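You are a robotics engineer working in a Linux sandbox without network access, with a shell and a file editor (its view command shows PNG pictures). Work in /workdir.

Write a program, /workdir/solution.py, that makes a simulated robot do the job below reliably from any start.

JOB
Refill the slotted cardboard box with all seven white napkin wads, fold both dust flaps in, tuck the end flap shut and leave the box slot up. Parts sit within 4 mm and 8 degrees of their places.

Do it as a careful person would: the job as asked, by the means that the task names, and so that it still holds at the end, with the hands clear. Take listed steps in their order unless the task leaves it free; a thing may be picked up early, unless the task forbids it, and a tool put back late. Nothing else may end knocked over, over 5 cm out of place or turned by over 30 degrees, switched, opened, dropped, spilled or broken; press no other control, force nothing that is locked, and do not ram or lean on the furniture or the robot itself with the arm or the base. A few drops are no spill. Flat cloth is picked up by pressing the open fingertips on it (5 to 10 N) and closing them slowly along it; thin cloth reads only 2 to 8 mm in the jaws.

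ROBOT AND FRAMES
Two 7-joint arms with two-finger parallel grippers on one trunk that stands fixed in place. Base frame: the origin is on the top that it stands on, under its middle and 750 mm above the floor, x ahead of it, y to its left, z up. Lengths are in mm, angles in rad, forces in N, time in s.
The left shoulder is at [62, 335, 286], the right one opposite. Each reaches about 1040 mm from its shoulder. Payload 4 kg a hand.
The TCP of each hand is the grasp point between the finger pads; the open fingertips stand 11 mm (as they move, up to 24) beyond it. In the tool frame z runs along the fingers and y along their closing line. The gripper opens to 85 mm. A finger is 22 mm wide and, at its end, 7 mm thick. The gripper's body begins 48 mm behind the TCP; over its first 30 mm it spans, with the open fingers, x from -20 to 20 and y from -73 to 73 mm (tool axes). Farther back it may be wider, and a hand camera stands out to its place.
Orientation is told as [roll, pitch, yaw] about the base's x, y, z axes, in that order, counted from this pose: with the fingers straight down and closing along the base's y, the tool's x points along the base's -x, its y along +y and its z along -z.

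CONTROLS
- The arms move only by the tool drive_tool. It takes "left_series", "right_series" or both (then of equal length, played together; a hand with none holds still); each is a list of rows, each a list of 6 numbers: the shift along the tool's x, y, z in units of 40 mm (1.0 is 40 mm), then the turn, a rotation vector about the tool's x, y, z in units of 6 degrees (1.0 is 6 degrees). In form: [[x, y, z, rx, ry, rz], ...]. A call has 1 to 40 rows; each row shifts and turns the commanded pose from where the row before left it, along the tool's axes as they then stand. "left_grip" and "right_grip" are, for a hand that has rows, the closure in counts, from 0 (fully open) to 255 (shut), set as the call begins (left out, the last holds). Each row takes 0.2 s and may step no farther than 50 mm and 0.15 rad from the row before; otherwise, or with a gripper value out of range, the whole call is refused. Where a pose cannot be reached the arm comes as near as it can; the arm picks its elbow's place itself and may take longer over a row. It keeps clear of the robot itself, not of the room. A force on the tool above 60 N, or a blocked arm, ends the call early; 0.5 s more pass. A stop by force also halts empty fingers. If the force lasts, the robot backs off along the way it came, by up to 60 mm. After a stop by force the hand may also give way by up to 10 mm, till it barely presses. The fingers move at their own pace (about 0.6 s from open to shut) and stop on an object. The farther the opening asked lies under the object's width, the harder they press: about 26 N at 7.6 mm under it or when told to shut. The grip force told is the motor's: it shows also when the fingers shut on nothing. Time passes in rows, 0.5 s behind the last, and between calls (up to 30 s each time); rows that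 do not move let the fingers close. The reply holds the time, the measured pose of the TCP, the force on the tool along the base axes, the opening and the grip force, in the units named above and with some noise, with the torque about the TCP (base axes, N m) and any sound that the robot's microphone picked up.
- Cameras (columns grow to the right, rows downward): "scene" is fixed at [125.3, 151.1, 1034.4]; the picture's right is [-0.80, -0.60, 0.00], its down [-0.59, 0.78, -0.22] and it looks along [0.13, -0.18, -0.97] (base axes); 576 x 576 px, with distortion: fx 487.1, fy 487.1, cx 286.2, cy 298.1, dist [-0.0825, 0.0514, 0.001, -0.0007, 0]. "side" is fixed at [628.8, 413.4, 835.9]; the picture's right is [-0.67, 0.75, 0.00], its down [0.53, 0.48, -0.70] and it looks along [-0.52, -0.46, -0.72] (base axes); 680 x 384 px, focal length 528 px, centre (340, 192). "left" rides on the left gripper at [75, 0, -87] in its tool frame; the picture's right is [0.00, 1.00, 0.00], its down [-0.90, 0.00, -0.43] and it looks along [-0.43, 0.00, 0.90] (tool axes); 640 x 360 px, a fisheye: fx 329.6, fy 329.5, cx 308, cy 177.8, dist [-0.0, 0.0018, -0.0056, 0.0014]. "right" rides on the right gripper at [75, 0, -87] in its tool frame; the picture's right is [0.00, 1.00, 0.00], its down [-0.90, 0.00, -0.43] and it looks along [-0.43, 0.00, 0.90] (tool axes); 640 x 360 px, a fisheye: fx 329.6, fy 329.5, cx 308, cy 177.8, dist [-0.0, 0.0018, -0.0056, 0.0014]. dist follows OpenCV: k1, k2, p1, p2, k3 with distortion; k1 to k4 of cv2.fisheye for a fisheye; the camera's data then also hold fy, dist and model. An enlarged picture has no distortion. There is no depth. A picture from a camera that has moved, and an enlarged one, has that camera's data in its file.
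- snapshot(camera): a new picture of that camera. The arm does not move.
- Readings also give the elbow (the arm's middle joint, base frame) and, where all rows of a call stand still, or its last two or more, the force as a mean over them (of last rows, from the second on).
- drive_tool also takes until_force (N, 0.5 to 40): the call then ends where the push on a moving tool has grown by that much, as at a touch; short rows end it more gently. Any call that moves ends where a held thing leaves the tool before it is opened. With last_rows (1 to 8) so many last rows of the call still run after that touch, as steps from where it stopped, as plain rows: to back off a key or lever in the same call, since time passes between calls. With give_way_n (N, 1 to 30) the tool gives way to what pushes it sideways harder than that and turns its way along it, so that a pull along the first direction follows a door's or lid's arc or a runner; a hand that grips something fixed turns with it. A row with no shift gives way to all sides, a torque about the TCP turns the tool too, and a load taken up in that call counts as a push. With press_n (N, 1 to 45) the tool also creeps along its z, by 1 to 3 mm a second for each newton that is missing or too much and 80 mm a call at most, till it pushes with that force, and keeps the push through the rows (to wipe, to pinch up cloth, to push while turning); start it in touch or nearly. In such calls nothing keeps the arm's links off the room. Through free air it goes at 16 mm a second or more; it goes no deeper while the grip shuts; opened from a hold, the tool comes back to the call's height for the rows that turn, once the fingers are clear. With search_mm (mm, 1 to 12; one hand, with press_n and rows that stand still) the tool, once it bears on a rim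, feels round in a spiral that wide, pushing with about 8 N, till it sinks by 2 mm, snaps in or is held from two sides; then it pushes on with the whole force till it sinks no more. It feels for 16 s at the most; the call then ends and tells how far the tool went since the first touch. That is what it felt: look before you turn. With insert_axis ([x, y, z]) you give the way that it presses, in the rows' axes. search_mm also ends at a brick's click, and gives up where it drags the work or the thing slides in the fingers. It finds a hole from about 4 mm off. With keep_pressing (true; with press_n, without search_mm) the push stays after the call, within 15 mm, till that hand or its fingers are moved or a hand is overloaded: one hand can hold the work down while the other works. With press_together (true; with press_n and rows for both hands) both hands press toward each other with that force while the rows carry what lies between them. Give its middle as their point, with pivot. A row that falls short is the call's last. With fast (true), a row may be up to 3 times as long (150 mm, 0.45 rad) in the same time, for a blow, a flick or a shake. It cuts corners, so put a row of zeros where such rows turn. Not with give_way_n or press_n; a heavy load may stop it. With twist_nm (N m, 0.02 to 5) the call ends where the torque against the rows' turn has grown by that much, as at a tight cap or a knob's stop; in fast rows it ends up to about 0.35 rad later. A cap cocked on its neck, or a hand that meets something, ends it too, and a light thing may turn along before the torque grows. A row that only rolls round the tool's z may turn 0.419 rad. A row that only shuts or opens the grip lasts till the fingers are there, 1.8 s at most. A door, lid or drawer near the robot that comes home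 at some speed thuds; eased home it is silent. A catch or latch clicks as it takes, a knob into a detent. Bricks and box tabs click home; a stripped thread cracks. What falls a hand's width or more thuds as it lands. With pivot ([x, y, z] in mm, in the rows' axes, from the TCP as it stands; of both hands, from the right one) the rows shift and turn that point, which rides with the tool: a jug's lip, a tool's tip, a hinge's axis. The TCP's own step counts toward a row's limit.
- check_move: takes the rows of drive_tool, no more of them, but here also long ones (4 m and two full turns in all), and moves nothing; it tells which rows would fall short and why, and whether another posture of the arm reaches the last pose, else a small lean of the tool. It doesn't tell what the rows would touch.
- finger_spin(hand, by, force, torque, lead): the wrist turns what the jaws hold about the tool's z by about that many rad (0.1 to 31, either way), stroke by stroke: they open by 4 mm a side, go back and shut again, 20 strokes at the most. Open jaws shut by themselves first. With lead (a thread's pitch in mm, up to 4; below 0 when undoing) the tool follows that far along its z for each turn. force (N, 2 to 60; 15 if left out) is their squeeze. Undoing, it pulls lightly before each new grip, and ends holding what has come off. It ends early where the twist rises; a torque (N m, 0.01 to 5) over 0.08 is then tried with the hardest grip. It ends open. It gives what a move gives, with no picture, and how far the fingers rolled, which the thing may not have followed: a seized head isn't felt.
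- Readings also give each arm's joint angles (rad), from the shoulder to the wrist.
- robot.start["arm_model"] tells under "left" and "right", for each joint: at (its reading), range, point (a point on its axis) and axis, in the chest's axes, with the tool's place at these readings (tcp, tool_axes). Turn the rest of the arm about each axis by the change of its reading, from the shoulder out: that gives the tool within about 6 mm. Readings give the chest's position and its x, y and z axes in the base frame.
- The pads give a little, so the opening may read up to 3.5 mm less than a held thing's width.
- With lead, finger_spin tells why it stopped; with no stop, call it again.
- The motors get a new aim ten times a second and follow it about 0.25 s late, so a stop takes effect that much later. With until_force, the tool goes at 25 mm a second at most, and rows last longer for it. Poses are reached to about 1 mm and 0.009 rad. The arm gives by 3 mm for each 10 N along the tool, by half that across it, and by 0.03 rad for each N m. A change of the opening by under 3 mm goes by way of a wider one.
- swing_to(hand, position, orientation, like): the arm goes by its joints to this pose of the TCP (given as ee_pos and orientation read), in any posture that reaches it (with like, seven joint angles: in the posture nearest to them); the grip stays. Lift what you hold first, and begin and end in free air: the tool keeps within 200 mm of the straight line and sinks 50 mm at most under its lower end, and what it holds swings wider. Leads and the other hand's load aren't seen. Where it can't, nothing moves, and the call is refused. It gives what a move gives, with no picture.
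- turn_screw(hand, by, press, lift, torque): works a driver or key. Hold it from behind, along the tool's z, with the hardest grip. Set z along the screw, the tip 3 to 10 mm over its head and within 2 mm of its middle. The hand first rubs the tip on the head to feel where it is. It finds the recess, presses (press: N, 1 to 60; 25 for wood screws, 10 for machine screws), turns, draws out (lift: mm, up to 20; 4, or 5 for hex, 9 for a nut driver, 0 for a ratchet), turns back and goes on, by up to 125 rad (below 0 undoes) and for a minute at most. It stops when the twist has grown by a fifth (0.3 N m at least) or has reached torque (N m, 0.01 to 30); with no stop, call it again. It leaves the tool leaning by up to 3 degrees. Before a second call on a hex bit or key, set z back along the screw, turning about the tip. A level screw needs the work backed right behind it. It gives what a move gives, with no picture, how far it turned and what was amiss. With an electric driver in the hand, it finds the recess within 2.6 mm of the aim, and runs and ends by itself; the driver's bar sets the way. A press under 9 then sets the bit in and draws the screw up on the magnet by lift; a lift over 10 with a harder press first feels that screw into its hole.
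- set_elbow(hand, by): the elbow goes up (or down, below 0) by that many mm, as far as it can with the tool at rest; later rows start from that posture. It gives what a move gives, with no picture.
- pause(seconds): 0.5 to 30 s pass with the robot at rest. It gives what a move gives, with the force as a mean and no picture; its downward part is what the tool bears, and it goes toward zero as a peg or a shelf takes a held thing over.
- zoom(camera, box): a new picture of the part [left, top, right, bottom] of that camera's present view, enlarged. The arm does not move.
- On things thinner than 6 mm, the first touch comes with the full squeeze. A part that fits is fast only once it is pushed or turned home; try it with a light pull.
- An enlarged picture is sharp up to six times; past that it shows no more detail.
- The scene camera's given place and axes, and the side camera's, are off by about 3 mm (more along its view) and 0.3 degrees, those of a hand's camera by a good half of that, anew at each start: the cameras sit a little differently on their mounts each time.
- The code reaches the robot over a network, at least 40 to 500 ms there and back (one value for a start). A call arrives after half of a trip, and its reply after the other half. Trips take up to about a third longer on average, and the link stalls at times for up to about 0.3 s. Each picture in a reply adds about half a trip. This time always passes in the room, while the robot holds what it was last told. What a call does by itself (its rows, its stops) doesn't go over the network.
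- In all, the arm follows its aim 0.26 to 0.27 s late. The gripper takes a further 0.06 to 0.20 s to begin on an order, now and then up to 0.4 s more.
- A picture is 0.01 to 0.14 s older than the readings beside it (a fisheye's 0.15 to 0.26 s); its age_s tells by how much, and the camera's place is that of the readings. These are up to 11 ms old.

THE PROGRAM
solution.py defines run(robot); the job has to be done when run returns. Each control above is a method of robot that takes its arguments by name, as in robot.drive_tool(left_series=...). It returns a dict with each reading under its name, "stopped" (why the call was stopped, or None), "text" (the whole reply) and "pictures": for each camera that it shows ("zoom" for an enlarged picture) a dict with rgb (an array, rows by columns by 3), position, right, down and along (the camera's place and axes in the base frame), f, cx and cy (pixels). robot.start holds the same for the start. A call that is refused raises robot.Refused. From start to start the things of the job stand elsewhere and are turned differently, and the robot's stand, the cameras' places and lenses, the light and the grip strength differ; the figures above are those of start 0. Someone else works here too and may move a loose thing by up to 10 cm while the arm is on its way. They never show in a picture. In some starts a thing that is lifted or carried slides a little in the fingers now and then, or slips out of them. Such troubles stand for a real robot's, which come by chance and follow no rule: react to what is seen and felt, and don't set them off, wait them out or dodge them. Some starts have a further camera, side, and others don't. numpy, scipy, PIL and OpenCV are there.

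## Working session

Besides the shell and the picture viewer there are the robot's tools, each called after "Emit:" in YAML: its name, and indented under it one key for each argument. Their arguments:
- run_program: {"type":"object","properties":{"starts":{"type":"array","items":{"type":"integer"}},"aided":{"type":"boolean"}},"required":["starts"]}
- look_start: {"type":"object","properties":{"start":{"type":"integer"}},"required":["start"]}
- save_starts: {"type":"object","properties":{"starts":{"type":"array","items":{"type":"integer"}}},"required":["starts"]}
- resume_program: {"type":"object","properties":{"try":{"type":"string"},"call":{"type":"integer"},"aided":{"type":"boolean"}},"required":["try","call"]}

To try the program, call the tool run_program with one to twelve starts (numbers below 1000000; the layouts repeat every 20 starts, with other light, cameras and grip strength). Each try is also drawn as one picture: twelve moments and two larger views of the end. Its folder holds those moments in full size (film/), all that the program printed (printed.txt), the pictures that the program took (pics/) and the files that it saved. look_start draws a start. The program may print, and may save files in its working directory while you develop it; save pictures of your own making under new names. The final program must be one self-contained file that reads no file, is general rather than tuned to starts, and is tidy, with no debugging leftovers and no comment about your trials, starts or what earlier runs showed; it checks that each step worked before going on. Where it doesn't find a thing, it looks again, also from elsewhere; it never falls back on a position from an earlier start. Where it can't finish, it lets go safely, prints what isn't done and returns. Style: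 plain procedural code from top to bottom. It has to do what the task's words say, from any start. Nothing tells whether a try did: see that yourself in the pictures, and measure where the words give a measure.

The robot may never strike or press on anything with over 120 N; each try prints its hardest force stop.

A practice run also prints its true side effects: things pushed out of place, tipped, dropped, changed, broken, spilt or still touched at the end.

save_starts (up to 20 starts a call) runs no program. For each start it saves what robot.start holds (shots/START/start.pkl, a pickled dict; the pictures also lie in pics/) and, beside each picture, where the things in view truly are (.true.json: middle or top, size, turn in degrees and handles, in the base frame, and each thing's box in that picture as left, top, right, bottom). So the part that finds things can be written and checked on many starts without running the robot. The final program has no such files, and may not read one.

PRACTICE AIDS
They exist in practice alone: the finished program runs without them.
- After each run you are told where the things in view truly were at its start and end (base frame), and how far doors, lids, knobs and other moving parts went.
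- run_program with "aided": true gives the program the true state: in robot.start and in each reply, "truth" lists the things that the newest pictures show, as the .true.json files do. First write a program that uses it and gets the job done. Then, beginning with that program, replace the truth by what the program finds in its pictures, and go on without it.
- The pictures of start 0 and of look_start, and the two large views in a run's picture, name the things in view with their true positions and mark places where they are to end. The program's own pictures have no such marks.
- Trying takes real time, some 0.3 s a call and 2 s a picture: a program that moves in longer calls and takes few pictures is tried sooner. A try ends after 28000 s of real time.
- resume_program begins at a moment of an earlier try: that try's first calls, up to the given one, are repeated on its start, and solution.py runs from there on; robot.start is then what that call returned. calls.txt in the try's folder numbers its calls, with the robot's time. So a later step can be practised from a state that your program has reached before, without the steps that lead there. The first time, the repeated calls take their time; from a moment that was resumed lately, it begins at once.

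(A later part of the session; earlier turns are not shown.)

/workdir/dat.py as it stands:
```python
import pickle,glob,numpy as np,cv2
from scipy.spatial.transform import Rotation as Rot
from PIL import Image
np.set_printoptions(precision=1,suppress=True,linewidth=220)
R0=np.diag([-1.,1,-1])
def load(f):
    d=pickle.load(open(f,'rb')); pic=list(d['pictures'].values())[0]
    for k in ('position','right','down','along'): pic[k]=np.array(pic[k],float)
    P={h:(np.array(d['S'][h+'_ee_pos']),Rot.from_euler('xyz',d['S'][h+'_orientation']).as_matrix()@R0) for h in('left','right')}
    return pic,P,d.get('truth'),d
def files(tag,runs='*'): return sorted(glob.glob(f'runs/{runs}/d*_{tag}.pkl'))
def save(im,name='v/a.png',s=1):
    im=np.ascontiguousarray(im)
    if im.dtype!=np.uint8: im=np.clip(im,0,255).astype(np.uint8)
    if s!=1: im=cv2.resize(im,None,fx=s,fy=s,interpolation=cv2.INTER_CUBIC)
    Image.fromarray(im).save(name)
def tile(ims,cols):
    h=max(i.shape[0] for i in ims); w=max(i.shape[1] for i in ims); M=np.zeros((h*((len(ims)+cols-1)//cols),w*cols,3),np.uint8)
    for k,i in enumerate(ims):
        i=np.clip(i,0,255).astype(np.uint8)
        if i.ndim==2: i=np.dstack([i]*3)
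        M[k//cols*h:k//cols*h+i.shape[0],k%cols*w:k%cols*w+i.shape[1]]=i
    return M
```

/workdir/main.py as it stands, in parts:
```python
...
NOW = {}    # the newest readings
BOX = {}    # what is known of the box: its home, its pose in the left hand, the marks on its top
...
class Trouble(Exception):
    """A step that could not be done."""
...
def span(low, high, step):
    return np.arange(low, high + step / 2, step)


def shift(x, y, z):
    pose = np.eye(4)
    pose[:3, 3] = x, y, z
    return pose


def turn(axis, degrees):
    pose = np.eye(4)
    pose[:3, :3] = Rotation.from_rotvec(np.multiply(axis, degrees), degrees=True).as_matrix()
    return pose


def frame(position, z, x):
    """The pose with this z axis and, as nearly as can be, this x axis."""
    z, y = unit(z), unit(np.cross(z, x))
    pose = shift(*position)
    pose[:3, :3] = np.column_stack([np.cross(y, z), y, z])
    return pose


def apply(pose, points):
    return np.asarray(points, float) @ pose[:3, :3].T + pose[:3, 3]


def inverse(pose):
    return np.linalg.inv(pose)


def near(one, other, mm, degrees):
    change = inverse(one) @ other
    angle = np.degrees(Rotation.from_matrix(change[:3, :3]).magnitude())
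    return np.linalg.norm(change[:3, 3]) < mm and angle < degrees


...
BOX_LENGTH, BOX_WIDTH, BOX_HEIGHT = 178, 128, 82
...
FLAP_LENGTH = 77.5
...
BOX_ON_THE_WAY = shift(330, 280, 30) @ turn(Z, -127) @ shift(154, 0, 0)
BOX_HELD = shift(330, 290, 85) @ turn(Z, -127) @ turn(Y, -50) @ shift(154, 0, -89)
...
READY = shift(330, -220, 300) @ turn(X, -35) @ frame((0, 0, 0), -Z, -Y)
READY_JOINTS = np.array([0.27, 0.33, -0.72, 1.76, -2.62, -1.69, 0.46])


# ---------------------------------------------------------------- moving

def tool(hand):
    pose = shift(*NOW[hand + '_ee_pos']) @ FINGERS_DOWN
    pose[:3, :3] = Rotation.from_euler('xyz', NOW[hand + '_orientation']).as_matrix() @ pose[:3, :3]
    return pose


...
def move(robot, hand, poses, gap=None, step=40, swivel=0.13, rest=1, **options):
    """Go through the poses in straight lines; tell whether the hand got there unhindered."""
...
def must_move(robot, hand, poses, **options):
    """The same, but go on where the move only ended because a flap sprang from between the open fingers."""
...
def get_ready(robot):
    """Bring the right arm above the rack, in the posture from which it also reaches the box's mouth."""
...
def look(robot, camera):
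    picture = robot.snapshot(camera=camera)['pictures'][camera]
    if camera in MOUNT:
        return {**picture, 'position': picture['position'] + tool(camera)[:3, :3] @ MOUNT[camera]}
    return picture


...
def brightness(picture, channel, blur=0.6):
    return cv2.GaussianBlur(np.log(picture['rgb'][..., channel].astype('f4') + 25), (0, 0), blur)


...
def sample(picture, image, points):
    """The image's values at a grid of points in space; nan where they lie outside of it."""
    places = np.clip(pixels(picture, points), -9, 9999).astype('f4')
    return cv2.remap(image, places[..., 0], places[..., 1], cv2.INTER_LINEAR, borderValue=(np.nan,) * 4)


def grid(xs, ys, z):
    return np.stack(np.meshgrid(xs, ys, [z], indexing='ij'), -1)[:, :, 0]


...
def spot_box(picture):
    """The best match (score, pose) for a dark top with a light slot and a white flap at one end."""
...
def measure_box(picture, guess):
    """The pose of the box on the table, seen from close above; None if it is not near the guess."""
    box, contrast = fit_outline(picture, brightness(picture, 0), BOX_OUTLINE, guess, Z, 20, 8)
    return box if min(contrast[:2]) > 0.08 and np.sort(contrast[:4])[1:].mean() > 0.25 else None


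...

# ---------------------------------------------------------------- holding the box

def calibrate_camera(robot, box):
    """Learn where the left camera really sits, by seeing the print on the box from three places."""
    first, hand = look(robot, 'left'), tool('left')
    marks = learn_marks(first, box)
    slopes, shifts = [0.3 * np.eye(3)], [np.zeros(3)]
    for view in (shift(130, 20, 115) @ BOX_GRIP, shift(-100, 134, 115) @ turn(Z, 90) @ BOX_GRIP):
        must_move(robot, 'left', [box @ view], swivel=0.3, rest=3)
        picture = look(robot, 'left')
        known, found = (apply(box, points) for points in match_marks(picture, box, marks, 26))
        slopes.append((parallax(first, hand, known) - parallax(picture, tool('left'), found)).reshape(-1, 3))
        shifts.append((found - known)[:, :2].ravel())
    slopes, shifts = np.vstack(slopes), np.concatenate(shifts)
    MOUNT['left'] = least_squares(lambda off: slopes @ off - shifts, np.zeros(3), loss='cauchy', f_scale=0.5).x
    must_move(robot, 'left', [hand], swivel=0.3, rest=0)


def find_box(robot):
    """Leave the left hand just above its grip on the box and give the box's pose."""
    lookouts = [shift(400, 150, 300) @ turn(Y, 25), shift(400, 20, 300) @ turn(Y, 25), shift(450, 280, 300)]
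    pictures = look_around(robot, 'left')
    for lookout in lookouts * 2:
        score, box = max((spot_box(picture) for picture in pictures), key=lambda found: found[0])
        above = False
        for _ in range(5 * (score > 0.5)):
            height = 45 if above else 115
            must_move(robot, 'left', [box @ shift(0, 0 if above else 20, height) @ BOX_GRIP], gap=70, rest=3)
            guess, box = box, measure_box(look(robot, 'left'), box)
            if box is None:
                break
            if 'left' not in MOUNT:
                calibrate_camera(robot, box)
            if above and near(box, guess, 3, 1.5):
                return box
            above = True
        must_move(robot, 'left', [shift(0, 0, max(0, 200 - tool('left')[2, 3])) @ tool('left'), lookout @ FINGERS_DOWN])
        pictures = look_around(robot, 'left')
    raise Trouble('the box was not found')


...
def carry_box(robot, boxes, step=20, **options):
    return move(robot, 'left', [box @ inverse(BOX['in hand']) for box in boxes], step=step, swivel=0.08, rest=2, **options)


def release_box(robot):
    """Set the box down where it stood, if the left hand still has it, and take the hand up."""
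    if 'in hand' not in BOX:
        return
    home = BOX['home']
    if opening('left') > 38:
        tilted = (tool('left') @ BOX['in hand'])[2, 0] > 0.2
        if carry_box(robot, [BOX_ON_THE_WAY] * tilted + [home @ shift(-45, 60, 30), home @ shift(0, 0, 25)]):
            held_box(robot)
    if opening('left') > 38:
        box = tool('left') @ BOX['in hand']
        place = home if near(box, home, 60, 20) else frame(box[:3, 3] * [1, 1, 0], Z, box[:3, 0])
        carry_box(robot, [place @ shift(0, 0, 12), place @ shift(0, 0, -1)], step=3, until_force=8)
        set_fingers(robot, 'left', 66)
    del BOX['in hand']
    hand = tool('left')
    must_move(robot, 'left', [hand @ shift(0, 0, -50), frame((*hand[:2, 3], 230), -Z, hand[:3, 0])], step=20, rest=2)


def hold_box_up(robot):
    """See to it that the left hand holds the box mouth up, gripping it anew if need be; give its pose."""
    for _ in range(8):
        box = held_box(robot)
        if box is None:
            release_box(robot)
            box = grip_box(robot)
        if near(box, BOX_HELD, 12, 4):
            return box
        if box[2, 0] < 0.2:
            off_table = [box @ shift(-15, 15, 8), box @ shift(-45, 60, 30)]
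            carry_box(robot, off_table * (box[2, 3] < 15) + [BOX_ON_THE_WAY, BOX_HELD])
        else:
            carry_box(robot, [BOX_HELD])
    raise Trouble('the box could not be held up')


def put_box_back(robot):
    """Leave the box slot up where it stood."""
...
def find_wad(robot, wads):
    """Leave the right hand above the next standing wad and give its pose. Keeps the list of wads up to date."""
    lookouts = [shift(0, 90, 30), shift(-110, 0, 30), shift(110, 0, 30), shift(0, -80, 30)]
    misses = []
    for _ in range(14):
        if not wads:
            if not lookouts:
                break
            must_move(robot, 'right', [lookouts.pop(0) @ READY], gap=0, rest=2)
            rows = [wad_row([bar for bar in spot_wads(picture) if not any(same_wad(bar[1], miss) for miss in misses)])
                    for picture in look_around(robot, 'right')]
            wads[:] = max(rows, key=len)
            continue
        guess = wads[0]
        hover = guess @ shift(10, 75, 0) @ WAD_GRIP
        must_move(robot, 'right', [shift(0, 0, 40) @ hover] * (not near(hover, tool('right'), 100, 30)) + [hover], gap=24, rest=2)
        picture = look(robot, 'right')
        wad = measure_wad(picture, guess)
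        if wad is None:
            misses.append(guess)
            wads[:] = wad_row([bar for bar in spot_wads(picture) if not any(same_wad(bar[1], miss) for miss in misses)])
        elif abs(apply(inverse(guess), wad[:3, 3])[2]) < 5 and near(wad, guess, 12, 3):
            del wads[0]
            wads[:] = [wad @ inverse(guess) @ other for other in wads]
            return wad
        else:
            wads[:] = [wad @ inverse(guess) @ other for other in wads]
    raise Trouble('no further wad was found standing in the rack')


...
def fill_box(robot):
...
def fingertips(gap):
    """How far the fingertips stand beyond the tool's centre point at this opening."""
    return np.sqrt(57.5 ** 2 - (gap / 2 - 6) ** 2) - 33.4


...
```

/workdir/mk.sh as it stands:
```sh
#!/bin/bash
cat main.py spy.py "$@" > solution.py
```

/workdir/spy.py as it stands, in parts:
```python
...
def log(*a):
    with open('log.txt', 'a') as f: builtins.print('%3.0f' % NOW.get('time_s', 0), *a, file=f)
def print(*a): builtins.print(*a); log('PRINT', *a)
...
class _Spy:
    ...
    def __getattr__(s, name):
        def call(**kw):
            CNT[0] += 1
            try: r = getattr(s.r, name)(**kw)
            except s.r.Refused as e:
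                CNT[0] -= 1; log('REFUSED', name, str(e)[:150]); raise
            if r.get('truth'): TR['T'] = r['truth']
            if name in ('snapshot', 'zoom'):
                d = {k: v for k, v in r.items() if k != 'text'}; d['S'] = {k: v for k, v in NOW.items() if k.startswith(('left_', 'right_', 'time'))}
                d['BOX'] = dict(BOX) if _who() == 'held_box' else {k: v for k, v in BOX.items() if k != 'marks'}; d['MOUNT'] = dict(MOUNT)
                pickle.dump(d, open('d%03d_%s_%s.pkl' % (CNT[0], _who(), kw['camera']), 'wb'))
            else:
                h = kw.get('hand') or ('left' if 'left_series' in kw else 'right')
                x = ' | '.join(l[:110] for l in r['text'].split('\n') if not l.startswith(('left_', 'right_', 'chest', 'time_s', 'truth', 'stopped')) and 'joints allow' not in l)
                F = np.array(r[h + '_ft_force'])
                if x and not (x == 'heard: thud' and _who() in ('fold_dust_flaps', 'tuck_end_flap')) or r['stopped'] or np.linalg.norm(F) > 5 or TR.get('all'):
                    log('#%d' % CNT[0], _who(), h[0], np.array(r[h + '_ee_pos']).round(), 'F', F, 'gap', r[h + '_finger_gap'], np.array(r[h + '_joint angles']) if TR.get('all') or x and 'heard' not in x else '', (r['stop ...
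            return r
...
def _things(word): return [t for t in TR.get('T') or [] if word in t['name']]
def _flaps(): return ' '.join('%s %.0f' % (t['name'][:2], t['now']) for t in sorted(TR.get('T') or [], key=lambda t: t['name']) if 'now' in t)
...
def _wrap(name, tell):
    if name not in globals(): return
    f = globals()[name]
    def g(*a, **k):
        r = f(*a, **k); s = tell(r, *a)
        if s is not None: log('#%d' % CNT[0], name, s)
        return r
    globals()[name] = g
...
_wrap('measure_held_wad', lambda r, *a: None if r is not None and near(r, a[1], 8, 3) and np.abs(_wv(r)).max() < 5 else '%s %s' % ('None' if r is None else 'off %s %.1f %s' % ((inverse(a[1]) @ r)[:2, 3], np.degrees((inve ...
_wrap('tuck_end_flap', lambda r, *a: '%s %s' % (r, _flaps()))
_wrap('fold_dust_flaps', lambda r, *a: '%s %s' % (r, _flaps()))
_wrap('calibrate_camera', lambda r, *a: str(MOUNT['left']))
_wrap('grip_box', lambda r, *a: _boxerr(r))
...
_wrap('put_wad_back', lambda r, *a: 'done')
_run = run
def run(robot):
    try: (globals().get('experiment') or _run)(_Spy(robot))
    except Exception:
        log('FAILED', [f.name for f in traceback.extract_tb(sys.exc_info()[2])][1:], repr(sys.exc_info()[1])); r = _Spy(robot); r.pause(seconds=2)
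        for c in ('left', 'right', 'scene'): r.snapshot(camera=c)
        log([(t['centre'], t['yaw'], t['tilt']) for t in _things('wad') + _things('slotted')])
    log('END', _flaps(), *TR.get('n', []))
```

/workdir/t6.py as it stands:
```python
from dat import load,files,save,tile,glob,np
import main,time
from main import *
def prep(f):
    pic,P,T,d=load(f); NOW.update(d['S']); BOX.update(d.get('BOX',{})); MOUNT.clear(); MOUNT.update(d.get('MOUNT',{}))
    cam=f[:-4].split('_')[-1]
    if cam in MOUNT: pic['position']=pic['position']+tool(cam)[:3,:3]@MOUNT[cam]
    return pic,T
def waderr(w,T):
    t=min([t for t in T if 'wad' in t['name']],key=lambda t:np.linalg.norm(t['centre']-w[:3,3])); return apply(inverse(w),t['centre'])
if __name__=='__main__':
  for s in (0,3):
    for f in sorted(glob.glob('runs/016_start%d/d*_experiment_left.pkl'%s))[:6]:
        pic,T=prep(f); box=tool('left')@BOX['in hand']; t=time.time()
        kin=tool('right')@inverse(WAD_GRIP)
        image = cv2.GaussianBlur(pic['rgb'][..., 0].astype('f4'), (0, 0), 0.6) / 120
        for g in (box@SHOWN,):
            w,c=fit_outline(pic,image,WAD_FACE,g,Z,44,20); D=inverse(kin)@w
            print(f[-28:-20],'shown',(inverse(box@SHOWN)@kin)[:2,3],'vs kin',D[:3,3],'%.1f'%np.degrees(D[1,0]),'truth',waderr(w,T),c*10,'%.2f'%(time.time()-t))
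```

```bash
cd /workdir; for s in 12 13 15 16 8; do echo "== $s"; cut -c1-230 runs/019_start$s/log.txt; done
```

```text
== 12
 10 REFUSED drive_tool row 1 steps farther than a row can; nothing moved
 10 FAILED ['run', 'fill_box', 'hold_box_up', 'g', 'grip_box', 'find_box', 'g', 'calibrate_camera', 'must_move', 'move', 'call', 'call', '_answer'] Refused('row 1 steps farther than a row can; nothing moved')
 10 [([444.0, -230.0, 61.0], 108.0, 90), ([404.0, -243.0, 61.0], 108.0, 90), ([364.0, -256.0, 61.0], 108.0, 90), ([324.0, -269.0, 61.0], 108.0, 90), ([284.0, -282.0, 61.0], 108.0, 90), ([244.0, -295.0, 61.0], 108.0, 90), ([204.0, 
 10 END bo 61 fr 111 re 111 tu 45
== 13
  8 REFUSED drive_tool row 1 steps farther than a row can; nothing moved
  8 FAILED ['run', 'fill_box', 'hold_box_up', 'g', 'grip_box', 'find_box', 'g', 'calibrate_camera', 'must_move', 'move', 'call', 'call', '_answer'] Refused('row 1 steps farther than a row can; nothing moved')
  8 [([390.0, -168.0, 61.0], 88.0, 90), ([348.0, -167.0, 61.0], 88.0, 90), ([306.0, -166.0, 61.0], 88.0, 90), ([264.0, -164.0, 61.0], 88.0, 90), ([222.0, -163.0, 61.0], 88.0, 90), ([181.0, -161.0, 61.0], 88.0, 90), ([139.0, -160.0
  8 END bo 61 fr 111 re 111 tu 45
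== 15
  8 REFUSED drive_tool row 1 steps farther than a row can; nothing moved
  8 FAILED ['run', 'fill_box', 'hold_box_up', 'g', 'grip_box', 'find_box', 'g', 'calibrate_camera', 'must_move', 'move', 'call', 'call', '_answer'] Refused('row 1 steps farther than a row can; nothing moved')
  8 [([400.0, -298.0, 61.0], 70.0, 90), ([361.0, -283.0, 61.0], 70.0, 90), ([322.0, -269.0, 61.0], 70.0, 90), ([282.0, -254.0, 61.0], 70.0, 90), ([243.0, -240.0, 61.0], 70.0, 90), ([203.0, -225.0, 61.0], 70.0, 90), ([164.0, -211.0
  8 END bo 61 fr 111 re 111 tu 45
== 16
  8 REFUSED drive_tool row 1 steps farther than a row can; nothing moved
  8 FAILED ['run', 'fill_box', 'hold_box_up', 'g', 'grip_box', 'find_box', 'g', 'calibrate_camera', 'must_move', 'move', 'call', 'call', '_answer'] Refused('row 1 steps farther than a row can; nothing moved')
  8 [([406.0, -270.0, 61.0], 75.0, 90), ([366.0, -259.0, 61.0], 75.0, 90), ([325.0, -248.0, 61.0], 75.0, 90), ([285.0, -237.0, 61.0], 75.0, 90), ([244.0, -226.0, 61.0], 75.0, 90), ([204.0, -215.0, 61.0], 75.0, 90), ([163.0, -204.0
  8 END bo 61 fr 111 re 111 tu 45
== 8
  8 REFUSED drive_tool row 1 steps farther than a row can; nothing moved
  8 FAILED ['run', 'fill_box', 'hold_box_up', 'g', 'grip_box', 'find_box', 'g', 'calibrate_camera', 'must_move', 'move', 'call', 'call', '_answer'] Refused('row 1 steps farther than a row can; nothing moved')
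  8 [([401.0, -240.0, 61.0], 80.0, 90), ([360.0, -233.0, 61.0], 80.0, 90), ([318.0, -226.0, 61.0], 80.0, 90), ([277.0, -219.0, 61.0], 80.0, 90), ([236.0, -212.0, 61.0], 80.0, 90), ([194.0, -205.0, 61.0], 80.0, 90), ([153.0, -198.0
  8 END bo 61 fr 111 re 111 tu 45
```

```bash
cd /workdir && sed -i 's/, swivel=0.3, rest=3)/, rest=3)/; s/\[hand\], swivel=0.3, rest=0)/[hand], rest=0)/' main.py && ./mk.sh && grep -n "swivel" main.py
```

```text
123:def move(robot, hand, poses, gap=None, step=40, swivel=0.13, rest=1, **options):
129:        count = int(max(np.linalg.norm(change[:3, 3]) / step, np.linalg.norm(spin) / swivel)) + 1
478:    return move(robot, 'left', [box @ inverse(BOX['in hand']) for box in boxes], step=step, swivel=0.08, rest=2, **options)
```

Emit:
run_program:
  starts: [12]
  aided: true

```text
start 12: the program ran to its end; ended at 30 s after 20 calls; force stops 0; side effects: napkin box is still touched; picture: runs/020_start12/film.png
truly, at the start (base frame, mm): slotted cardboard box middle [230.0, 30.0, 41.0], turned 88.0 degrees; white napkin wad middle [444.0, -230.0, 61.0], turned 108.0 degrees; white napkin wad middle [404.0, -243.0, 61.0], turned 108.0 degrees; white napkin wad middle [364.0, -256.0, 61.0], turned 108.0 degrees; white napkin wad middle [324.0, -269.0, 61.0], turned 108.0 degrees; white napkin wad middle [284.0, -282.0, 61.0], turned 108.0 degrees; white napkin wad middle [244.0, -295.0, 61.0], turned 108.0 degrees; white napkin wad middle [204.0, -307.0, 61.0], turned 108.0 degrees; wooden peg rack middle [324.0, -269.0, 28.0], turned 108.0 degrees; front dust flap middle [294.0, -78.0, 39.0], turned to 111.0 degrees (shut 0.0, open 120.0); tuck tab middle [224.0, -128.0, 46.0], turned to 45.0 degrees (shut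 0.0, open 80.0); box end flap middle [226.0, -94.0, 20.0], turned to 61.4 degrees (shut 0.0, open 90.0)
truly, at the end (base frame, mm): slotted cardboard box middle [230.0, 31.0, 41.0], turned 88.0 degrees; white napkin wad middle [444.0, -230.0, 61.0], turned 108.0 degrees; white napkin wad middle [404.0, -243.0, 61.0], turned 108.0 degrees; white napkin wad middle [364.0, -256.0, 61.0], turned 108.0 degrees; white napkin wad middle [324.0, -269.0, 61.0], turned 108.0 degrees; white napkin wad middle [284.0, -282.0, 61.0], turned 108.0 degrees; white napkin wad middle [244.0, -295.0, 61.0], turned 108.0 degrees; white napkin wad middle [204.0, -307.0, 61.0], turned 108.0 degrees; front dust flap middle [293.0, -77.0, 39.0], turned to 110.6 degrees (shut 0.0, open 120.0); rear dust flap middle [159.0, -72.0, 39.0], turned to 110.6 degrees (shut 0.0, open 120.0); box end flap middle [226.0, -94.0, 20.0], turned to 62.0 degrees (shut 0.0, open 90.0); tuck tab middle [224.0, -128.0, 45.0], turned to 45.0 degrees (shut 0.0, open 80.0); artificial rose bunch middle [-106.0, 145.0, 129.0], turned 90.0 degrees; wooden peg rack middle [324.0, -269.0, 28.0], turned 108.0 degrees; flower pot middle [-128.0, 122.0, 40.0], turned 102.0 degrees
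truly, parts that move: front dust flap turns from 0 (shut) to 120 (open) degrees: 111 at the start, 110.6 to 111 on the way, 110.6 at the end; tuck tab turns from 0 (shut) to 80 (open) degrees: 45 at the start, 45 to 45 on the way, 45 at the end; box end flap turns from 0 (shut) to 90 (open) degrees: 61.4 at the start, 61.4 to 62 on the way, 62 at the end; rear dust flap turns from 0 (shut) to 120 (open) degrees: 111.1 at the start, 110.6 to 111.1 on the way, 110.6 at the end
```

```bash
cd /workdir; cut -c1-230 runs/020_start12/log.txt
```

```text
 18 #11 calibrate_camera [2.1 0.3 0.9]
 26 #16 grip_box c [ 0.2 -0.5  0. ] hinge [0.2 0.3 0. ]
 26 FAILED ['run', 'fill_box', 'hold_box_up'] TypeError("can't multiply sequence by non-int of type 'numpy.bool'")
 26 [([444.0, -230.0, 61.0], 108.0, 90), ([404.0, -243.0, 61.0], 108.0, 90), ([364.0, -256.0, 61.0], 108.0, 90), ([324.0, -269.0, 61.0], 108.0, 90), ([284.0, -282.0, 61.0], 108.0, 90), ([244.0, -295.0, 61.0], 108.0, 90), ([204.0, 
 26 END bo 62 fr 111 re 111 tu 45
```

```bash
cd /workdir && python3 - <<'E'
s=open('main.py').read()
def rep(a,b):
    global s
    assert s.count(a)==1,(s.count(a),a)
    s=s.replace(a,b)
rep('''        if box[2, 0] < 0.2:
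            off_table = [box @ shift(-15, 15, 8), box @ shift(-45, 60, 30)]
            carry_box(robot, off_table * (box[2, 3] < 15) + [BOX_ON_THE_WAY, BOX_HELD])
        else:
            carry_box(robot, [BOX_HELD])
''','''        if box[2, 3] < 20:
            carry_box(robot, [box @ shift(-15, 15, 8), box @ shift(-45, 60, 30), BOX_ON_THE_WAY, BOX_HELD])
        else:
            carry_box(robot, [BOX_HELD] if box[2, 0] > 0.2 else [BOX_ON_THE_WAY, BOX_HELD])
''')
rep('''        tilted = (tool('left') @ BOX['in hand'])[2, 0] > 0.2
        if carry_box(robot, [BOX_ON_THE_WAY] * tilted + [home @ shift(-45, 60, 30), home @ shift(0, 0, 25)]):
''','''        way = [BOX_ON_THE_WAY, home @ shift(-45, 60, 30), home @ shift(0, 0, 25)]
        if carry_box(robot, way if (tool('left') @ BOX['in hand'])[2, 0] > 0.2 else way[1:]):
''')
rep('''        above = False
        for _ in range(5 * (score > 0.5)):''','''        above = False
        for _ in range(5 if score > 0.5 else 0):''')
rep('''        must_move(robot, 'right', [shift(0, 0, 40) @ hover] * (not near(hover, tool('right'), 100, 30)) + [hover], gap=24, rest=2)
''','''        way = [hover] if near(hover, tool('right'), 100, 30) else [shift(0, 0, 40) @ hover, hover]
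        must_move(robot, 'right', way, gap=24, rest=2)
''')
open('main.py','w').write(s)
E
cat > t10.py <<'E'
from t6 import *
ims=[]
for s in (7,8,10,11,14,17):
    fs=sorted(glob.glob('runs/018_start%d/d*fold_dust_flaps_right.pkl'%s))+sorted(glob.glob('runs/018_start%d/d*tuck_end_flap_right.pkl'%s))
    for k,f in enumerate(fs):
        pic,T=prep(f); im=pic['rgb'].copy()
        ims.append(im[20:260,170:470])
save(tile(ims,6))
E
python3 t10.py
```

```text
(no output)
```

View /workdir/v/a.png

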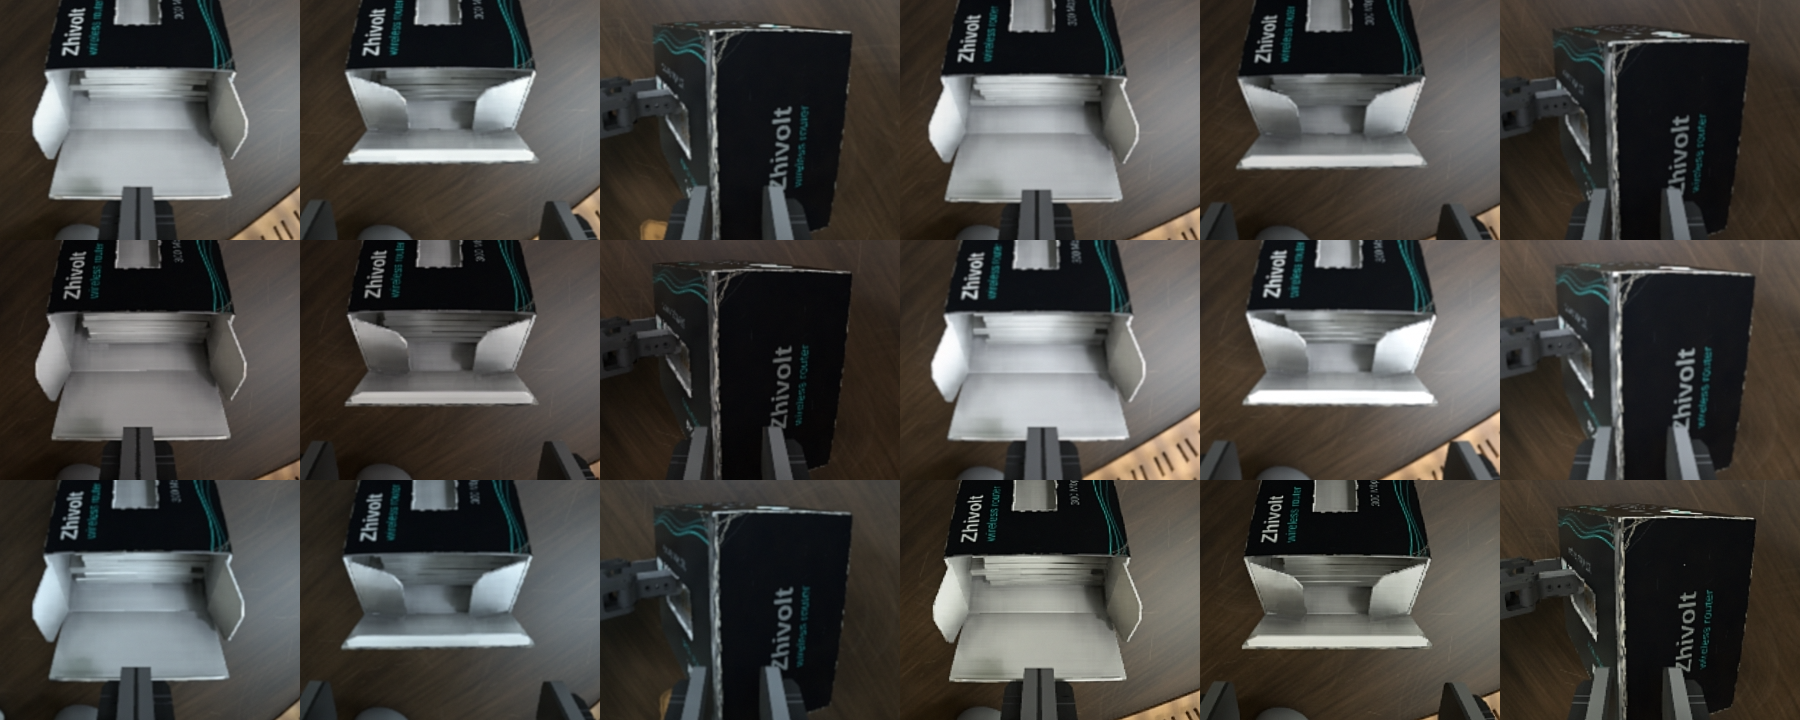

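```bash
cd /workdir && python3 - <<'E'
s=open('main.py').read()
def rep(a,b):
    global s
    assert s.count(a)==1,(s.count(a),a)
    s=s.replace(a,b)
rep('''

# ---------------------------------------------------------------- holding the box
''','''

def end_flap_angle(picture, box):
    """How far the end flap stands open, from where its white tip gives way to the darker table."""
    angles, tip = span(20, 85, 1), grid([0], span(-45, 45, 5), FLAP_LENGTH)[0]
    tips = [apply(box @ shift(0, 0, 2) @ turn(Y, angle), tip) for angle in angles]
    shade = np.median(sample(picture, brightness(picture, 1), tips), axis=1)
    return angles[2 + np.argmax(shade[:-4] - shade[4:])]


def seam_width(picture, box):
    """How much white card shows between the dark top and the dark end flap."""
    strip = grid(span(-20, 25, 0.5), span(-45, 15, 2), BOX_HEIGHT)
    shade = np.median(sample(picture, brightness(picture, 1), apply(box, strip)), axis=1)
    return 0.5 * np.sum(shade > np.percentile(shade, 10) + 0.7)


# ---------------------------------------------------------------- holding the box
''')
open('main.py','w').write(s)
E
cat > t10.py <<'E'
from t6 import *
for d in sorted(glob.glob('runs/01[78]_start*')):
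    out=[]
    for f in sorted(glob.glob(d+'/d*fold_dust_flaps_right.pkl')):
        pic,T=prep(f); box=tool('left')@BOX['in hand']; out.append('%d/%.0f'%(end_flap_angle(pic,box),[t['now'] for t in T if 'end flap' in t['name']][0]))
    for f in sorted(glob.glob(d+'/d*tuck_end_flap_right.pkl')):
        pic,T=prep(f); box=tool('left')@BOX['in hand']; out.append(seam_width(pic,box))
    for f in sorted(glob.glob(d+'/d*run_left.pkl')):
        if out:
            pic,T=prep(f); s,b=spot_box(pic); m=measure_box(pic,BOX['home']); out+=['%.2f'%s,(inverse(BOX['home'])@b)[:2,3],None if m is None else (inverse(BOX['home'])@m)[:2,3]]
    if out: print(d[5:],*out)
E
python3 t10.py
```

```text
017_start2 67/66 55/64 46/44 18.5 0.55 [-4.1 -3.8] [-4.  1.]
017_start3 67/66 57/64 46/45 16.0 0.53 [-0.  -3.7] [-0.  -0.8]
018_start10 68/66 45/45 14.5 0.55 [-3.4 -4.8] [-3.2  0.2]
018_start11 67/65 44/44 18.5 0.60 [ 6.5 -6.3] [-3.2 -2.7]
018_start14 70/66 46/45 16.0 0.51 [-1.6 -3.8] [-1.2 -0.2]
018_start17 69/66 46/44 14.5 0.57 [-4.4 -2.3] [-4.3  1.3]
018_start7 68/66 45/44 15.0 0.54 [-1.3 -5.1] [-1.3  2. ]
018_start8 70/66 46/44 18.0 0.57 [-0.5 -4.4] [-1.3 -3.2]
```

```bash
cd /workdir && cat > t10.py <<'E'
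from t6 import *
for f in sorted(glob.glob('runs/01[78]_start*/d*tuck_end_flap_right.pkl')):
    pic,T=prep(f); box=tool('left')@BOX['in hand']
    strip = grid(span(-12, 24, 1), span(0, 50, 2), BOX_HEIGHT)
    print(f[5:16],' '.join('%2d'%(10*x-30) for x in np.median(sample(pic, brightness(pic, 1), apply(box, strip)), axis=1)))
E
python3 t10.py; sed -n '/^def fingertips/,$p' main.py
```

```text
017_start2/ 10 10 10 10 10 10 11 12 14 16 18 19 19 20 20 20 20 20 21 22 22 22 21 20 19 16 13 10  8  7  7  7  7  7  7  7  7
017_start3/ 12 11 11 11 11 12 13 15 17 19 20 21 21 21 21 21 22 23 23 23 23 22 20 17 13 10  8  8  8  8  8  8  8  8  8  8  8
018_start10  8  7  7  7  7  7  9 10 12 13 14 15 15 15 16 17 18 18 19 19 17 15 13  8  5  5  4  5  5  5  5  5  5  5  5  5  5
018_start11 11 11 11 11 11 12 14 16 17 19 20 20 20 20 20 20 21 21 22 22 23 22 22 20 19 15 12  9  8  8  8  8  8  8  8  8  8
018_start14  9  9  9  9 10 11 12 14 16 17 17 18 18 18 19 19 20 20 20 19 18 16 13  9  7  6  6  6  6  6  6  6  6  6  6  6  6
018_start17  9  9  9  9  9  9  9  9  9  9  9  9  9 11 13 15 17 18 18 18 17 19 19 20 21 20 18 16 11  6  5  5  6  6  6  6  6
018_start7/ 10 10 10 10 10 10 12 13 15 16 17 18 18 18 19 20 20 21 21 21 20 19 17 13 10  7  6  6  6  6  7  7  7  7  7  7  7
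018_start8/  9  9  9  9  9  9 10 11 13 15 16 17 17 18 17 17 18 18 18 19 20 20 21 20 19 17 15 11  8  6  6  6  6  6  6  6  6
def fingertips(gap):
    """How far the fingertips stand beyond the tool's centre point at this opening."""
    return np.sqrt(57.5 ** 2 - (gap / 2 - 6) ** 2) - 33.4


def fold_dust_flaps(robot):
    """Sweep each dust flap in with the shut fingers, then press both flat with the open ones."""
    get_ready(robot)
    box = hold_box_up(robot)

    def tips(x, y, z, gap=0):
        return box @ shift(x, y, z) @ turn(Y, -40) @ frame((fingertips(gap), 0, 0), -X, Z)

    must_move(robot, 'right', [tips(110, 0, 130, 80)], gap=0, rest=2)
    look(robot, 'right')
    for side in (1, -1):
        must_move(robot, 'right', [tips(60, 95 * side, 110), tips(22, 95 * side, 55)], step=15)
        must_move(robot, 'right', [tips(22, 62 * side, 55), tips(16, 45 * side, 55), tips(7, 38 * side, 55)], step=4)
        must_move(robot, 'right', [tips(25, 30 * side, 70), tips(60, 0, 110)], step=10)
    must_move(robot, 'right', [tips(45, 0, 95, 80)], gap=80, rest=3)
    must_move(robot, 'right', [tips(15, 0, 58, 80)], step=6, rest=0)
    must_move(robot, 'right', [tips(8, 0, 58, 80)], step=2, rest=4)
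    must_move(robot, 'right', [tips(15, 0, 66, 80)], step=2, rest=0)
    must_move(robot, 'right', [tips(45, 0, 120, 80), tips(110, 0, 130, 80)], step=10, rest=2)
    look(robot, 'right')


def tuck_end_flap(robot):
    """Swing the end flap up with one fingertip on its tab, which bends the tab in under the top; push it home."""
    box = hold_box_up(robot)

    def finger(point, back=0):
        return box @ shift(*point) @ turn(Y, -22) @ frame((fingertips(20) + back, 0, -10), -X, Y)

    def on_tab(flap, tab, out, deep):
        return apply(shift(0, 0, 2) @ turn(Y, flap) @ shift(0, 0, FLAP_LENGTH - deep) @ turn(Y, tab), (-out, 0, 0))

    way = [on_tab(*step) for step in [(44, 45, 10, 0), (43, 20, 10, 0), (41, 0, 10, 0), (34, -10, 10, 2), (26, -20, 10, 4.5),
                                      (18, -20, 10, 6.5), (11, -20, 9.5, 6.5), (7.5, -20, 8.5, 6.5)]]
    must_move(robot, 'right', [finger(way[0], 40)], gap=20, rest=2)
    must_move(robot, 'right', [finger(way[0], 6)], step=6, rest=2)
    must_move(robot, 'right', [finger(point) for point in way], step=2, rest=2)
    raised = way[-1] + 9 * Z
    must_move(robot, 'right', [finger(raised)], step=2)
    move(robot, 'right', [finger(raised - 9 * X)], step=2, rest=3)
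    must_move(robot, 'right', [finger(raised, 40)], step=8, rest=2)
    look(robot, 'right')
    away = finger(raised, 100)
    must_move(robot, 'right', [away, frame((300, -150, 380), away[:3, 2], away[:3, 0])])


# ---------------------------------------------------------------- the job

def run(robot):
    NOW.update(robot.start)
    fill_box(robot)
    fold_dust_flaps(robot)
    tuck_end_flap(robot)
    put_box_back(robot)
```

```bash
cd /workdir && python3 - <<'E'
s=open('main.py').read()
def rep(a,b):
    global s
    assert s.count(a)==1,(s.count(a),a)
    s=s.replace(a,b)
def between(a,b,new):
    global s
    i=s.index(a); j=s.index(b,i) if b else len(s)
    s=s[:i]+new+s[j:]
rep("strip = grid(span(-20, 25, 0.5), span(-45, 15, 2), BOX_HEIGHT)","strip = grid(span(-8, 25, 0.5), span(-20, 45, 2), BOX_HEIGHT)")
between('def fold_dust_flaps',None,'''def tips(box, x, y, z, gap=0):
    """The right hand's pose, pointing straight down, with its fingertips at this place of the held box."""
    return box @ shift(x, y, z) @ turn(Y, -40) @ frame((fingertips(gap), 0, 0), -X, Z)


def look_at_mouth(robot, box):
    must_move(robot, 'right', [tips(box, 110, 0, 130)], step=20, rest=2)
    return look(robot, 'right')


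def fold_dust_flaps(robot):
    """Sweep each dust flap in with the shut fingers, then press both flat with the open ones."""
    get_ready(robot)
    for _ in range(3):
        box = hold_box_up(robot)
        must_move(robot, 'right', [tips(box, 110, 0, 130)], gap=0)
        for side in (1, -1):
            must_move(robot, 'right', [tips(box, 60, 95 * side, 110), tips(box, 22, 95 * side, 55)], step=15)
            must_move(robot, 'right', [tips(box, x, y * side, 55) for x, y in ((22, 62), (16, 45), (7, 38))], step=4)
            must_move(robot, 'right', [tips(box, 25, 30 * side, 70), tips(box, 60, 0, 110)], step=10)
        must_move(robot, 'right', [tips(box, 45, 0, 95, 80)], gap=80, rest=3)
        must_move(robot, 'right', [tips(box, 15, 0, 58, 80)], step=6, rest=0)
        must_move(robot, 'right', [tips(box, 8, 0, 58, 80)], step=2, rest=4)
        must_move(robot, 'right', [tips(box, 15, 0, 66, 80)], step=2, rest=0)
        must_move(robot, 'right', [tips(box, 45, 0, 120, 80)], step=10, rest=0)
        # A dust flap that is not folded in props the end flap wide open.
        if end_flap_angle(look_at_mouth(robot, box), box) < 54:
            return
    raise Trouble('the dust flaps did not stay folded')


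def push_tab_in(robot, box):
    """Swing the end flap up with one fingertip on its tab, which bends the tab in under the top; push it home."""
    def finger(point, back=0):
        return box @ shift(*point) @ turn(Y, -22) @ frame((fingertips(20) + back, 0, -10), -X, Y)

    way = [apply(shift(0, 0, 2) @ turn(Y, flap) @ shift(0, 0, FLAP_LENGTH - deep) @ turn(Y, tab), (-out, 0, 0))
           for flap, tab, out, deep in TUCKING]
    raised = way[-1] + 9 * Z
    must_move(robot, 'right', [finger(way[0], 40)], gap=20, rest=2)
    must_move(robot, 'right', [finger(way[0], 6)], step=6, rest=2)
    must_move(robot, 'right', [finger(point) for point in way], step=2, rest=2)
    must_move(robot, 'right', [finger(raised)], step=2)
    move(robot, 'right', [finger(raised - 9 * X)], step=2, rest=3)
    must_move(robot, 'right', [finger(raised, 30), finger(raised, 80)], step=10, rest=0)


def pull_end_flap_open(robot, box):
    """Drag a tab that has run up on the box's top off it, and bend the end flap back."""
    must_move(robot, 'right', [tips(box, 15, 0, 110)], gap=0)
    must_move(robot, 'right', [tips(box, -2, 0, 90), tips(box, 20, 0, 88)], step=3)


def tuck_end_flap(robot):
    for _ in range(3):
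        box = hold_box_up(robot)
        push_tab_in(robot, box)
        if seam_width(look_at_mouth(robot, box), box) < 8:
            return
        pull_end_flap_open(robot, box)
    raise Trouble('the end flap did not tuck in')


# ---------------------------------------------------------------- the job

def clear_right_hand(robot):
    """Take the right hand away from the box and the rack."""
    hand = tool('right')
    back = shift(*60 * BOX_HELD[:3, 0]) if hand[1, 3] > -50 else shift(0, 0, 60)
    must_move(robot, 'right', [back @ hand, frame((300, -150, 380), hand[:3, 2], hand[:3, 0])], step=25)


def let_go(robot):
    for step in (clear_right_hand, release_box):
        try:
            step(robot)
        except (Trouble, robot.Refused) as trouble:
            print(f'While letting go: {trouble}.')


def run(robot):
    NOW.update(robot.start)
    to_do = ['filling the box', 'folding the dust flaps', 'tucking the end flap', 'leaving the box slot up']
    try:
        fill_box(robot)
        del to_do[0]
        fold_dust_flaps(robot)
        del to_do[0]
        tuck_end_flap(robot)
        del to_do[0]
        clear_right_hand(robot)
        put_box_back(robot)
        print('The box is filled, shut and lies slot up.')
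    except (Trouble, robot.Refused) as trouble:
        print(f'Stopped: {trouble}. Not done: {", ".join(to_do)}.')
        let_go(robot)
''')
rep('''READY_JOINTS = np.array([0.27, 0.33, -0.72, 1.76, -2.62, -1.69, 0.46])
''','''READY_JOINTS = np.array([0.27, 0.33, -0.72, 1.76, -2.62, -1.69, 0.46])

# The fingertip's way while tucking: angle of the end flap, angle of its tab, mm out along the tab, mm pressed down.
TUCKING = [(44, 45, 10, 0), (43, 20, 10, 0), (41, 0, 10, 0), (34, -10, 10, 2), (26, -20, 10, 4.5),
           (18, -20, 10, 6.5), (11, -20, 9.5, 6.5), (7.5, -20, 8.5, 6.5)]
''')
open('main.py','w').write(s)
s=open('spy.py').read()
s=s.replace("_run = run\n","""_wrap('seam_width', lambda r, *a: '%s %s' % (r, _flaps()))
_wrap('end_flap_angle', lambda r, *a: '%s %s' % (r, _flaps()))
_lg = let_go
def let_go(robot):
    log('FAILED', [f.name for f in traceback.extract_tb(sys.exc_info()[2]) if f.name != 'g'][1:])
    for c in ('left', 'right', 'scene'): robot.snapshot(camera=c)
    _lg(robot)
_run = run
""")
s=s.replace("_wrap('tuck_end_flap', lambda r, *a: '%s %s' % (r, _flaps()))\n_wrap('fold_dust_flaps', lambda r, *a: '%s %s' % (r, _flaps()))\n","")
s=s.replace("        log([(t['centre'], t['yaw'], t['tilt']) for t in _things('wad') + _things('slotted')])\n","")
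s=s.replace("('fold_dust_flaps', 'tuck_end_flap')) or","('fold_dust_flaps', 'push_tab_in')) or").replace("np.linalg.norm(F) > 5","np.linalg.norm(F) > 7")
open('spy.py','w').write(s)
E
./mk.sh; python3 -c "import solution"; python3 -m pyflakes main.py 2>&1 | head
```

```text
python3.13: No module named pyflakes
```

Emit:
run_program:
  starts: [15,16]
  aided: true

```text
start 15: the program ran to its end; ended at 130 s after 76 calls; force stops 0; side effects: none; picture: runs/021_start15/film.png
truly, at the start (base frame, mm): slotted cardboard box middle [180.0, 80.0, 41.0], turned 88.0 degrees; white napkin wad middle [400.0, -298.0, 61.0], turned 70.0 degrees; white napkin wad middle [361.0, -283.0, 61.0], turned 70.0 degrees; white napkin wad middle [322.0, -269.0, 61.0], turned 70.0 degrees; white napkin wad middle [282.0, -254.0, 61.0], turned 70.0 degrees; white napkin wad middle [243.0, -240.0, 61.0], turned 70.0 degrees; white napkin wad middle [203.0, -225.0, 61.0], turned 70.0 degrees; white napkin wad middle [164.0, -211.0, 61.0], turned 70.0 degrees; wooden peg rack middle [282.0, -254.0, 28.0], turned 70.0 degrees; front dust flap middle [243.0, -28.0, 39.0], turned to 111.0 degrees (shut 0.0, open 120.0); tuck tab middle [174.0, -78.0, 46.0], turned to 45.0 degrees (shut 0.0, open 80.0)
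truly, at the end (base frame, mm): slotted cardboard box middle [180.0, 81.0, 41.0], turned 88.0 degrees; white napkin wad middle [189.0, 94.0, 6.0], turned -92.0 degrees; white napkin wad middle [338.0, -237.0, 61.0], turned 81.0 degrees; white napkin wad middle [296.0, -231.0, 61.0], turned 81.0 degrees; white napkin wad middle [255.0, -224.0, 61.0], turned 81.0 degrees; white napkin wad middle [213.0, -217.0, 61.0], turned 81.0 degrees; white napkin wad middle [172.0, -210.0, 61.0], turned 81.0 degrees; white napkin wad middle [130.0, -204.0, 61.0], turned 81.0 degrees; rear dust flap middle [106.0, -21.0, 39.0], turned to 121.0 degrees (shut 0.0, open 120.0); front dust flap middle [246.0, -26.0, 39.0], turned to 121.0 degrees (shut 0.0, open 120.0); box end flap middle [176.0, -40.0, 25.0], turned to 52.6 degrees (shut 0.0, open 90.0); tuck tab middle [174.0, -70.0, 56.0], turned to 44.9 degrees (shut 0.0, open 80.0); artificial rose bunch middle [-157.0, 195.0, 129.0], turned 90.0 degrees; wooden peg rack middle [255.0, -224.0, 28.0], turned 81.0 degrees; flower pot middle [-178.0, 172.0, 40.0], turned 102.0 degrees
truly, parts that move: front dust flap turns from 0 (shut) to 120 (open) degrees: 111 at the start, 109.1 to 124.6 on the way, 121 at the end; tuck tab turns from 0 (shut) to 80 (open) degrees: 45 at the start, 44.9 to 45 on the way, 44.9 at the end; rear dust flap turns from 0 (shut) to 120 (open) degrees: 111.1 at the start, 109.1 to 124.6 on the way, 121 at the end; box end flap turns from 0 (shut) to 90 (open) degrees: 61.4 at the start, 49.3 to 63.3 on the way, 52.6 at the end
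Stopped: the right arm did not get where it was sent. Not done: filling the box, folding the dust flaps, tucking the end flap, leaving the box slot up.

start 16: the program ran to its end; ended at 383 s after 178 calls; force stops 0; side effects: none; picture: runs/021_start16/film.png
truly, at the start (base frame, mm): slotted cardboard box middle [180.0, 80.0, 41.0], turned 88.0 degrees; white napkin wad middle [406.0, -270.0, 61.0], turned 75.0 degrees; white napkin wad middle [366.0, -259.0, 61.0], turned 75.0 degrees; white napkin wad middle [325.0, -248.0, 61.0], turned 75.0 degrees; white napkin wad middle [285.0, -237.0, 61.0], turned 75.0 degrees; white napkin wad middle [244.0, -226.0, 61.0], turned 75.0 degrees; white napkin wad middle [204.0, -215.0, 61.0], turned 75.0 degrees; white napkin wad middle [163.0, -204.0, 61.0], turned 75.0 degrees; front dust flap middle [243.0, -28.0, 39.0], turned to 111.0 degrees (shut 0.0, open 120.0); wooden peg rack middle [285.0, -237.0, 28.0], turned 75.0 degrees; tuck tab middle [174.0, -78.0, 46.0], turned to 45.0 degrees (shut 0.0, open 80.0); box end flap middle [176.0, -44.0, 20.0], turned to 61.4 degrees (shut 0.0, open 90.0)
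truly, at the end (base frame, mm): slotted cardboard box middle [181.0, 82.0, 41.0], turned 88.0 degrees; white napkin wad middle [190.0, 95.0, 6.0], turned -92.0 degrees; white napkin wad middle [188.0, 95.0, 15.0], turned -92.0 degrees; white napkin wad middle [185.0, 95.0, 23.0], turned -92.0 degrees; white napkin wad middle [185.0, 95.0, 31.0], turned -92.0 degrees; white napkin wad middle [189.0, 95.0, 40.0], turned -92.0 degrees; white napkin wad middle [186.0, 95.0, 48.0], turned -92.0 degrees; white napkin wad middle [190.0, 95.0, 57.0], turned -92.0 degrees; tuck tab middle [178.0, 0.0, 79.0], turned to 3.1 degrees (shut 0.0, open 80.0); box end flap middle [178.0, -8.0, 42.0], turned to -0.0 degrees (shut 0.0, open 90.0); front dust flap middle [222.0, -7.0, 39.0], turned to 1.5 degrees (shut 0.0, open 120.0); rear dust flap middle [135.0, -5.0, 39.0], turned to 1.5 degrees (shut 0.0, open 120.0); artificial rose bunch middle [-157.0, 195.0, 129.0], turned 90.0 degrees; wooden peg rack middle [293.0, -239.0, 28.0], turned 77.0 degrees; flower pot middle [-178.0, 172.0, 40.0], turned 102.0 degrees
truly, parts that move: front dust flap turns from 0 (shut) to 120 (open) degrees: 111 at the start, 1.5 to 111 on the way, 1.5 at the end; tuck tab turns from 0 (shut) to 80 (open) degrees: 45 at the start, -25.7 to 45 on the way, 3.1 at the end; box end flap turns from 0 (shut) to 90 (open) degrees: 61.4 at the start, -0 to 75 on the way, -0 at the end; rear dust flap turns from 0 (shut) to 120 (open) degrees: 111.1 at the start, -1.3 to 111.1 on the way, 1.5 at the end
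The box is filled, shut and lies slot up.
```

```bash
cd /workdir; for s in 15 16; do echo "== $s"; cut -c1-230 runs/021_start$s/log.txt; done
```

```text
== 15
 15 #11 calibrate_camera [-1.2  1.4  1.2]
 22 #16 grip_box c [-0.4  0.5  0. ] hinge [0.6 0.8 0. ]
 60 #31 measure_held_wad None 600000050000000
 63 #33 measure_held_wad off [-13.5  -8. ] 1.0 err [-0.7 -0.   0.2] yaw -0.2 899886004040303
 84 #44 measure_wad None [ 0.2  3.2 -0.1  0.9  4.3  0.3]
 86 #46 measure_wad None [ 6.4 11.6  6.   4.6 -0.1  0.4]
 88 #48 measure_wad None [ 7.1 11.   5.5  8.7 -0.1  0. ]
 90 #50 measure_wad None [ 6.9 11.1  6.1  9.4 -0.1 -0.1]
 92 #52 measure_wad None [ 6.9 11.4  6.4  9.4  0.   0.2]
 94 #54 measure_wad None [ 7.  12.1  6.5  9.7 -0.   0. ]
 96 #56 measure_wad None [ 7.6 12.4  6.1 10.2 -0.   0. ]
104 #62 measure_wad None [ 0.1  0.7  0.1 -0.3  3.7 -0.1]
107 #67 find_wad r [159. 180. 230.] F [-0.3  0.4 -1.6] gap 24.2 [ 1.4  1.  -0.7  0.8 -2.3 -2.   0.5]  right hand out of reach, approached as far as the arm can: row 11 (row 11: the arm would meet the other arm; s
112 PRINT Stopped: the right arm did not get where it was sent. Not done: filling the box, folding the dust flaps, tucking the end flap, leaving the box slot up.
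112 FAILED ['fill_box', 'take_wad', 'find_wad', 'must_move']
130 END bo 53 fr 121 re 121 tu 45 1.0
== 16
 15 #11 calibrate_camera [-1.6  0.4  2.6]
 22 #16 grip_box c [-0.  -0.4  0. ] hinge [ 0.  -0.4  0. ]
339 #161 end_flap_angle 45.0 bo 44 fr 16 re 16 tu 45
339 #162 track_box moved [0.1 0.  0. ] [ 0. -0. -0.] c [-0.1 -0.4 -0. ] hinge [-0.3 -0.5 -0.1] gap 47.9 25.5 bo 44 fr 16 re 16 tu 45
364 #170 seam_width 7.0 bo -0 fr 2 re 2 tu 3
383 PRINT The box is filled, shut and lies slot up.
383 END bo -0 fr 2 re 2 tu 3 0.8 1.9 2.8 3.9 4.9 5.9 6.9
```

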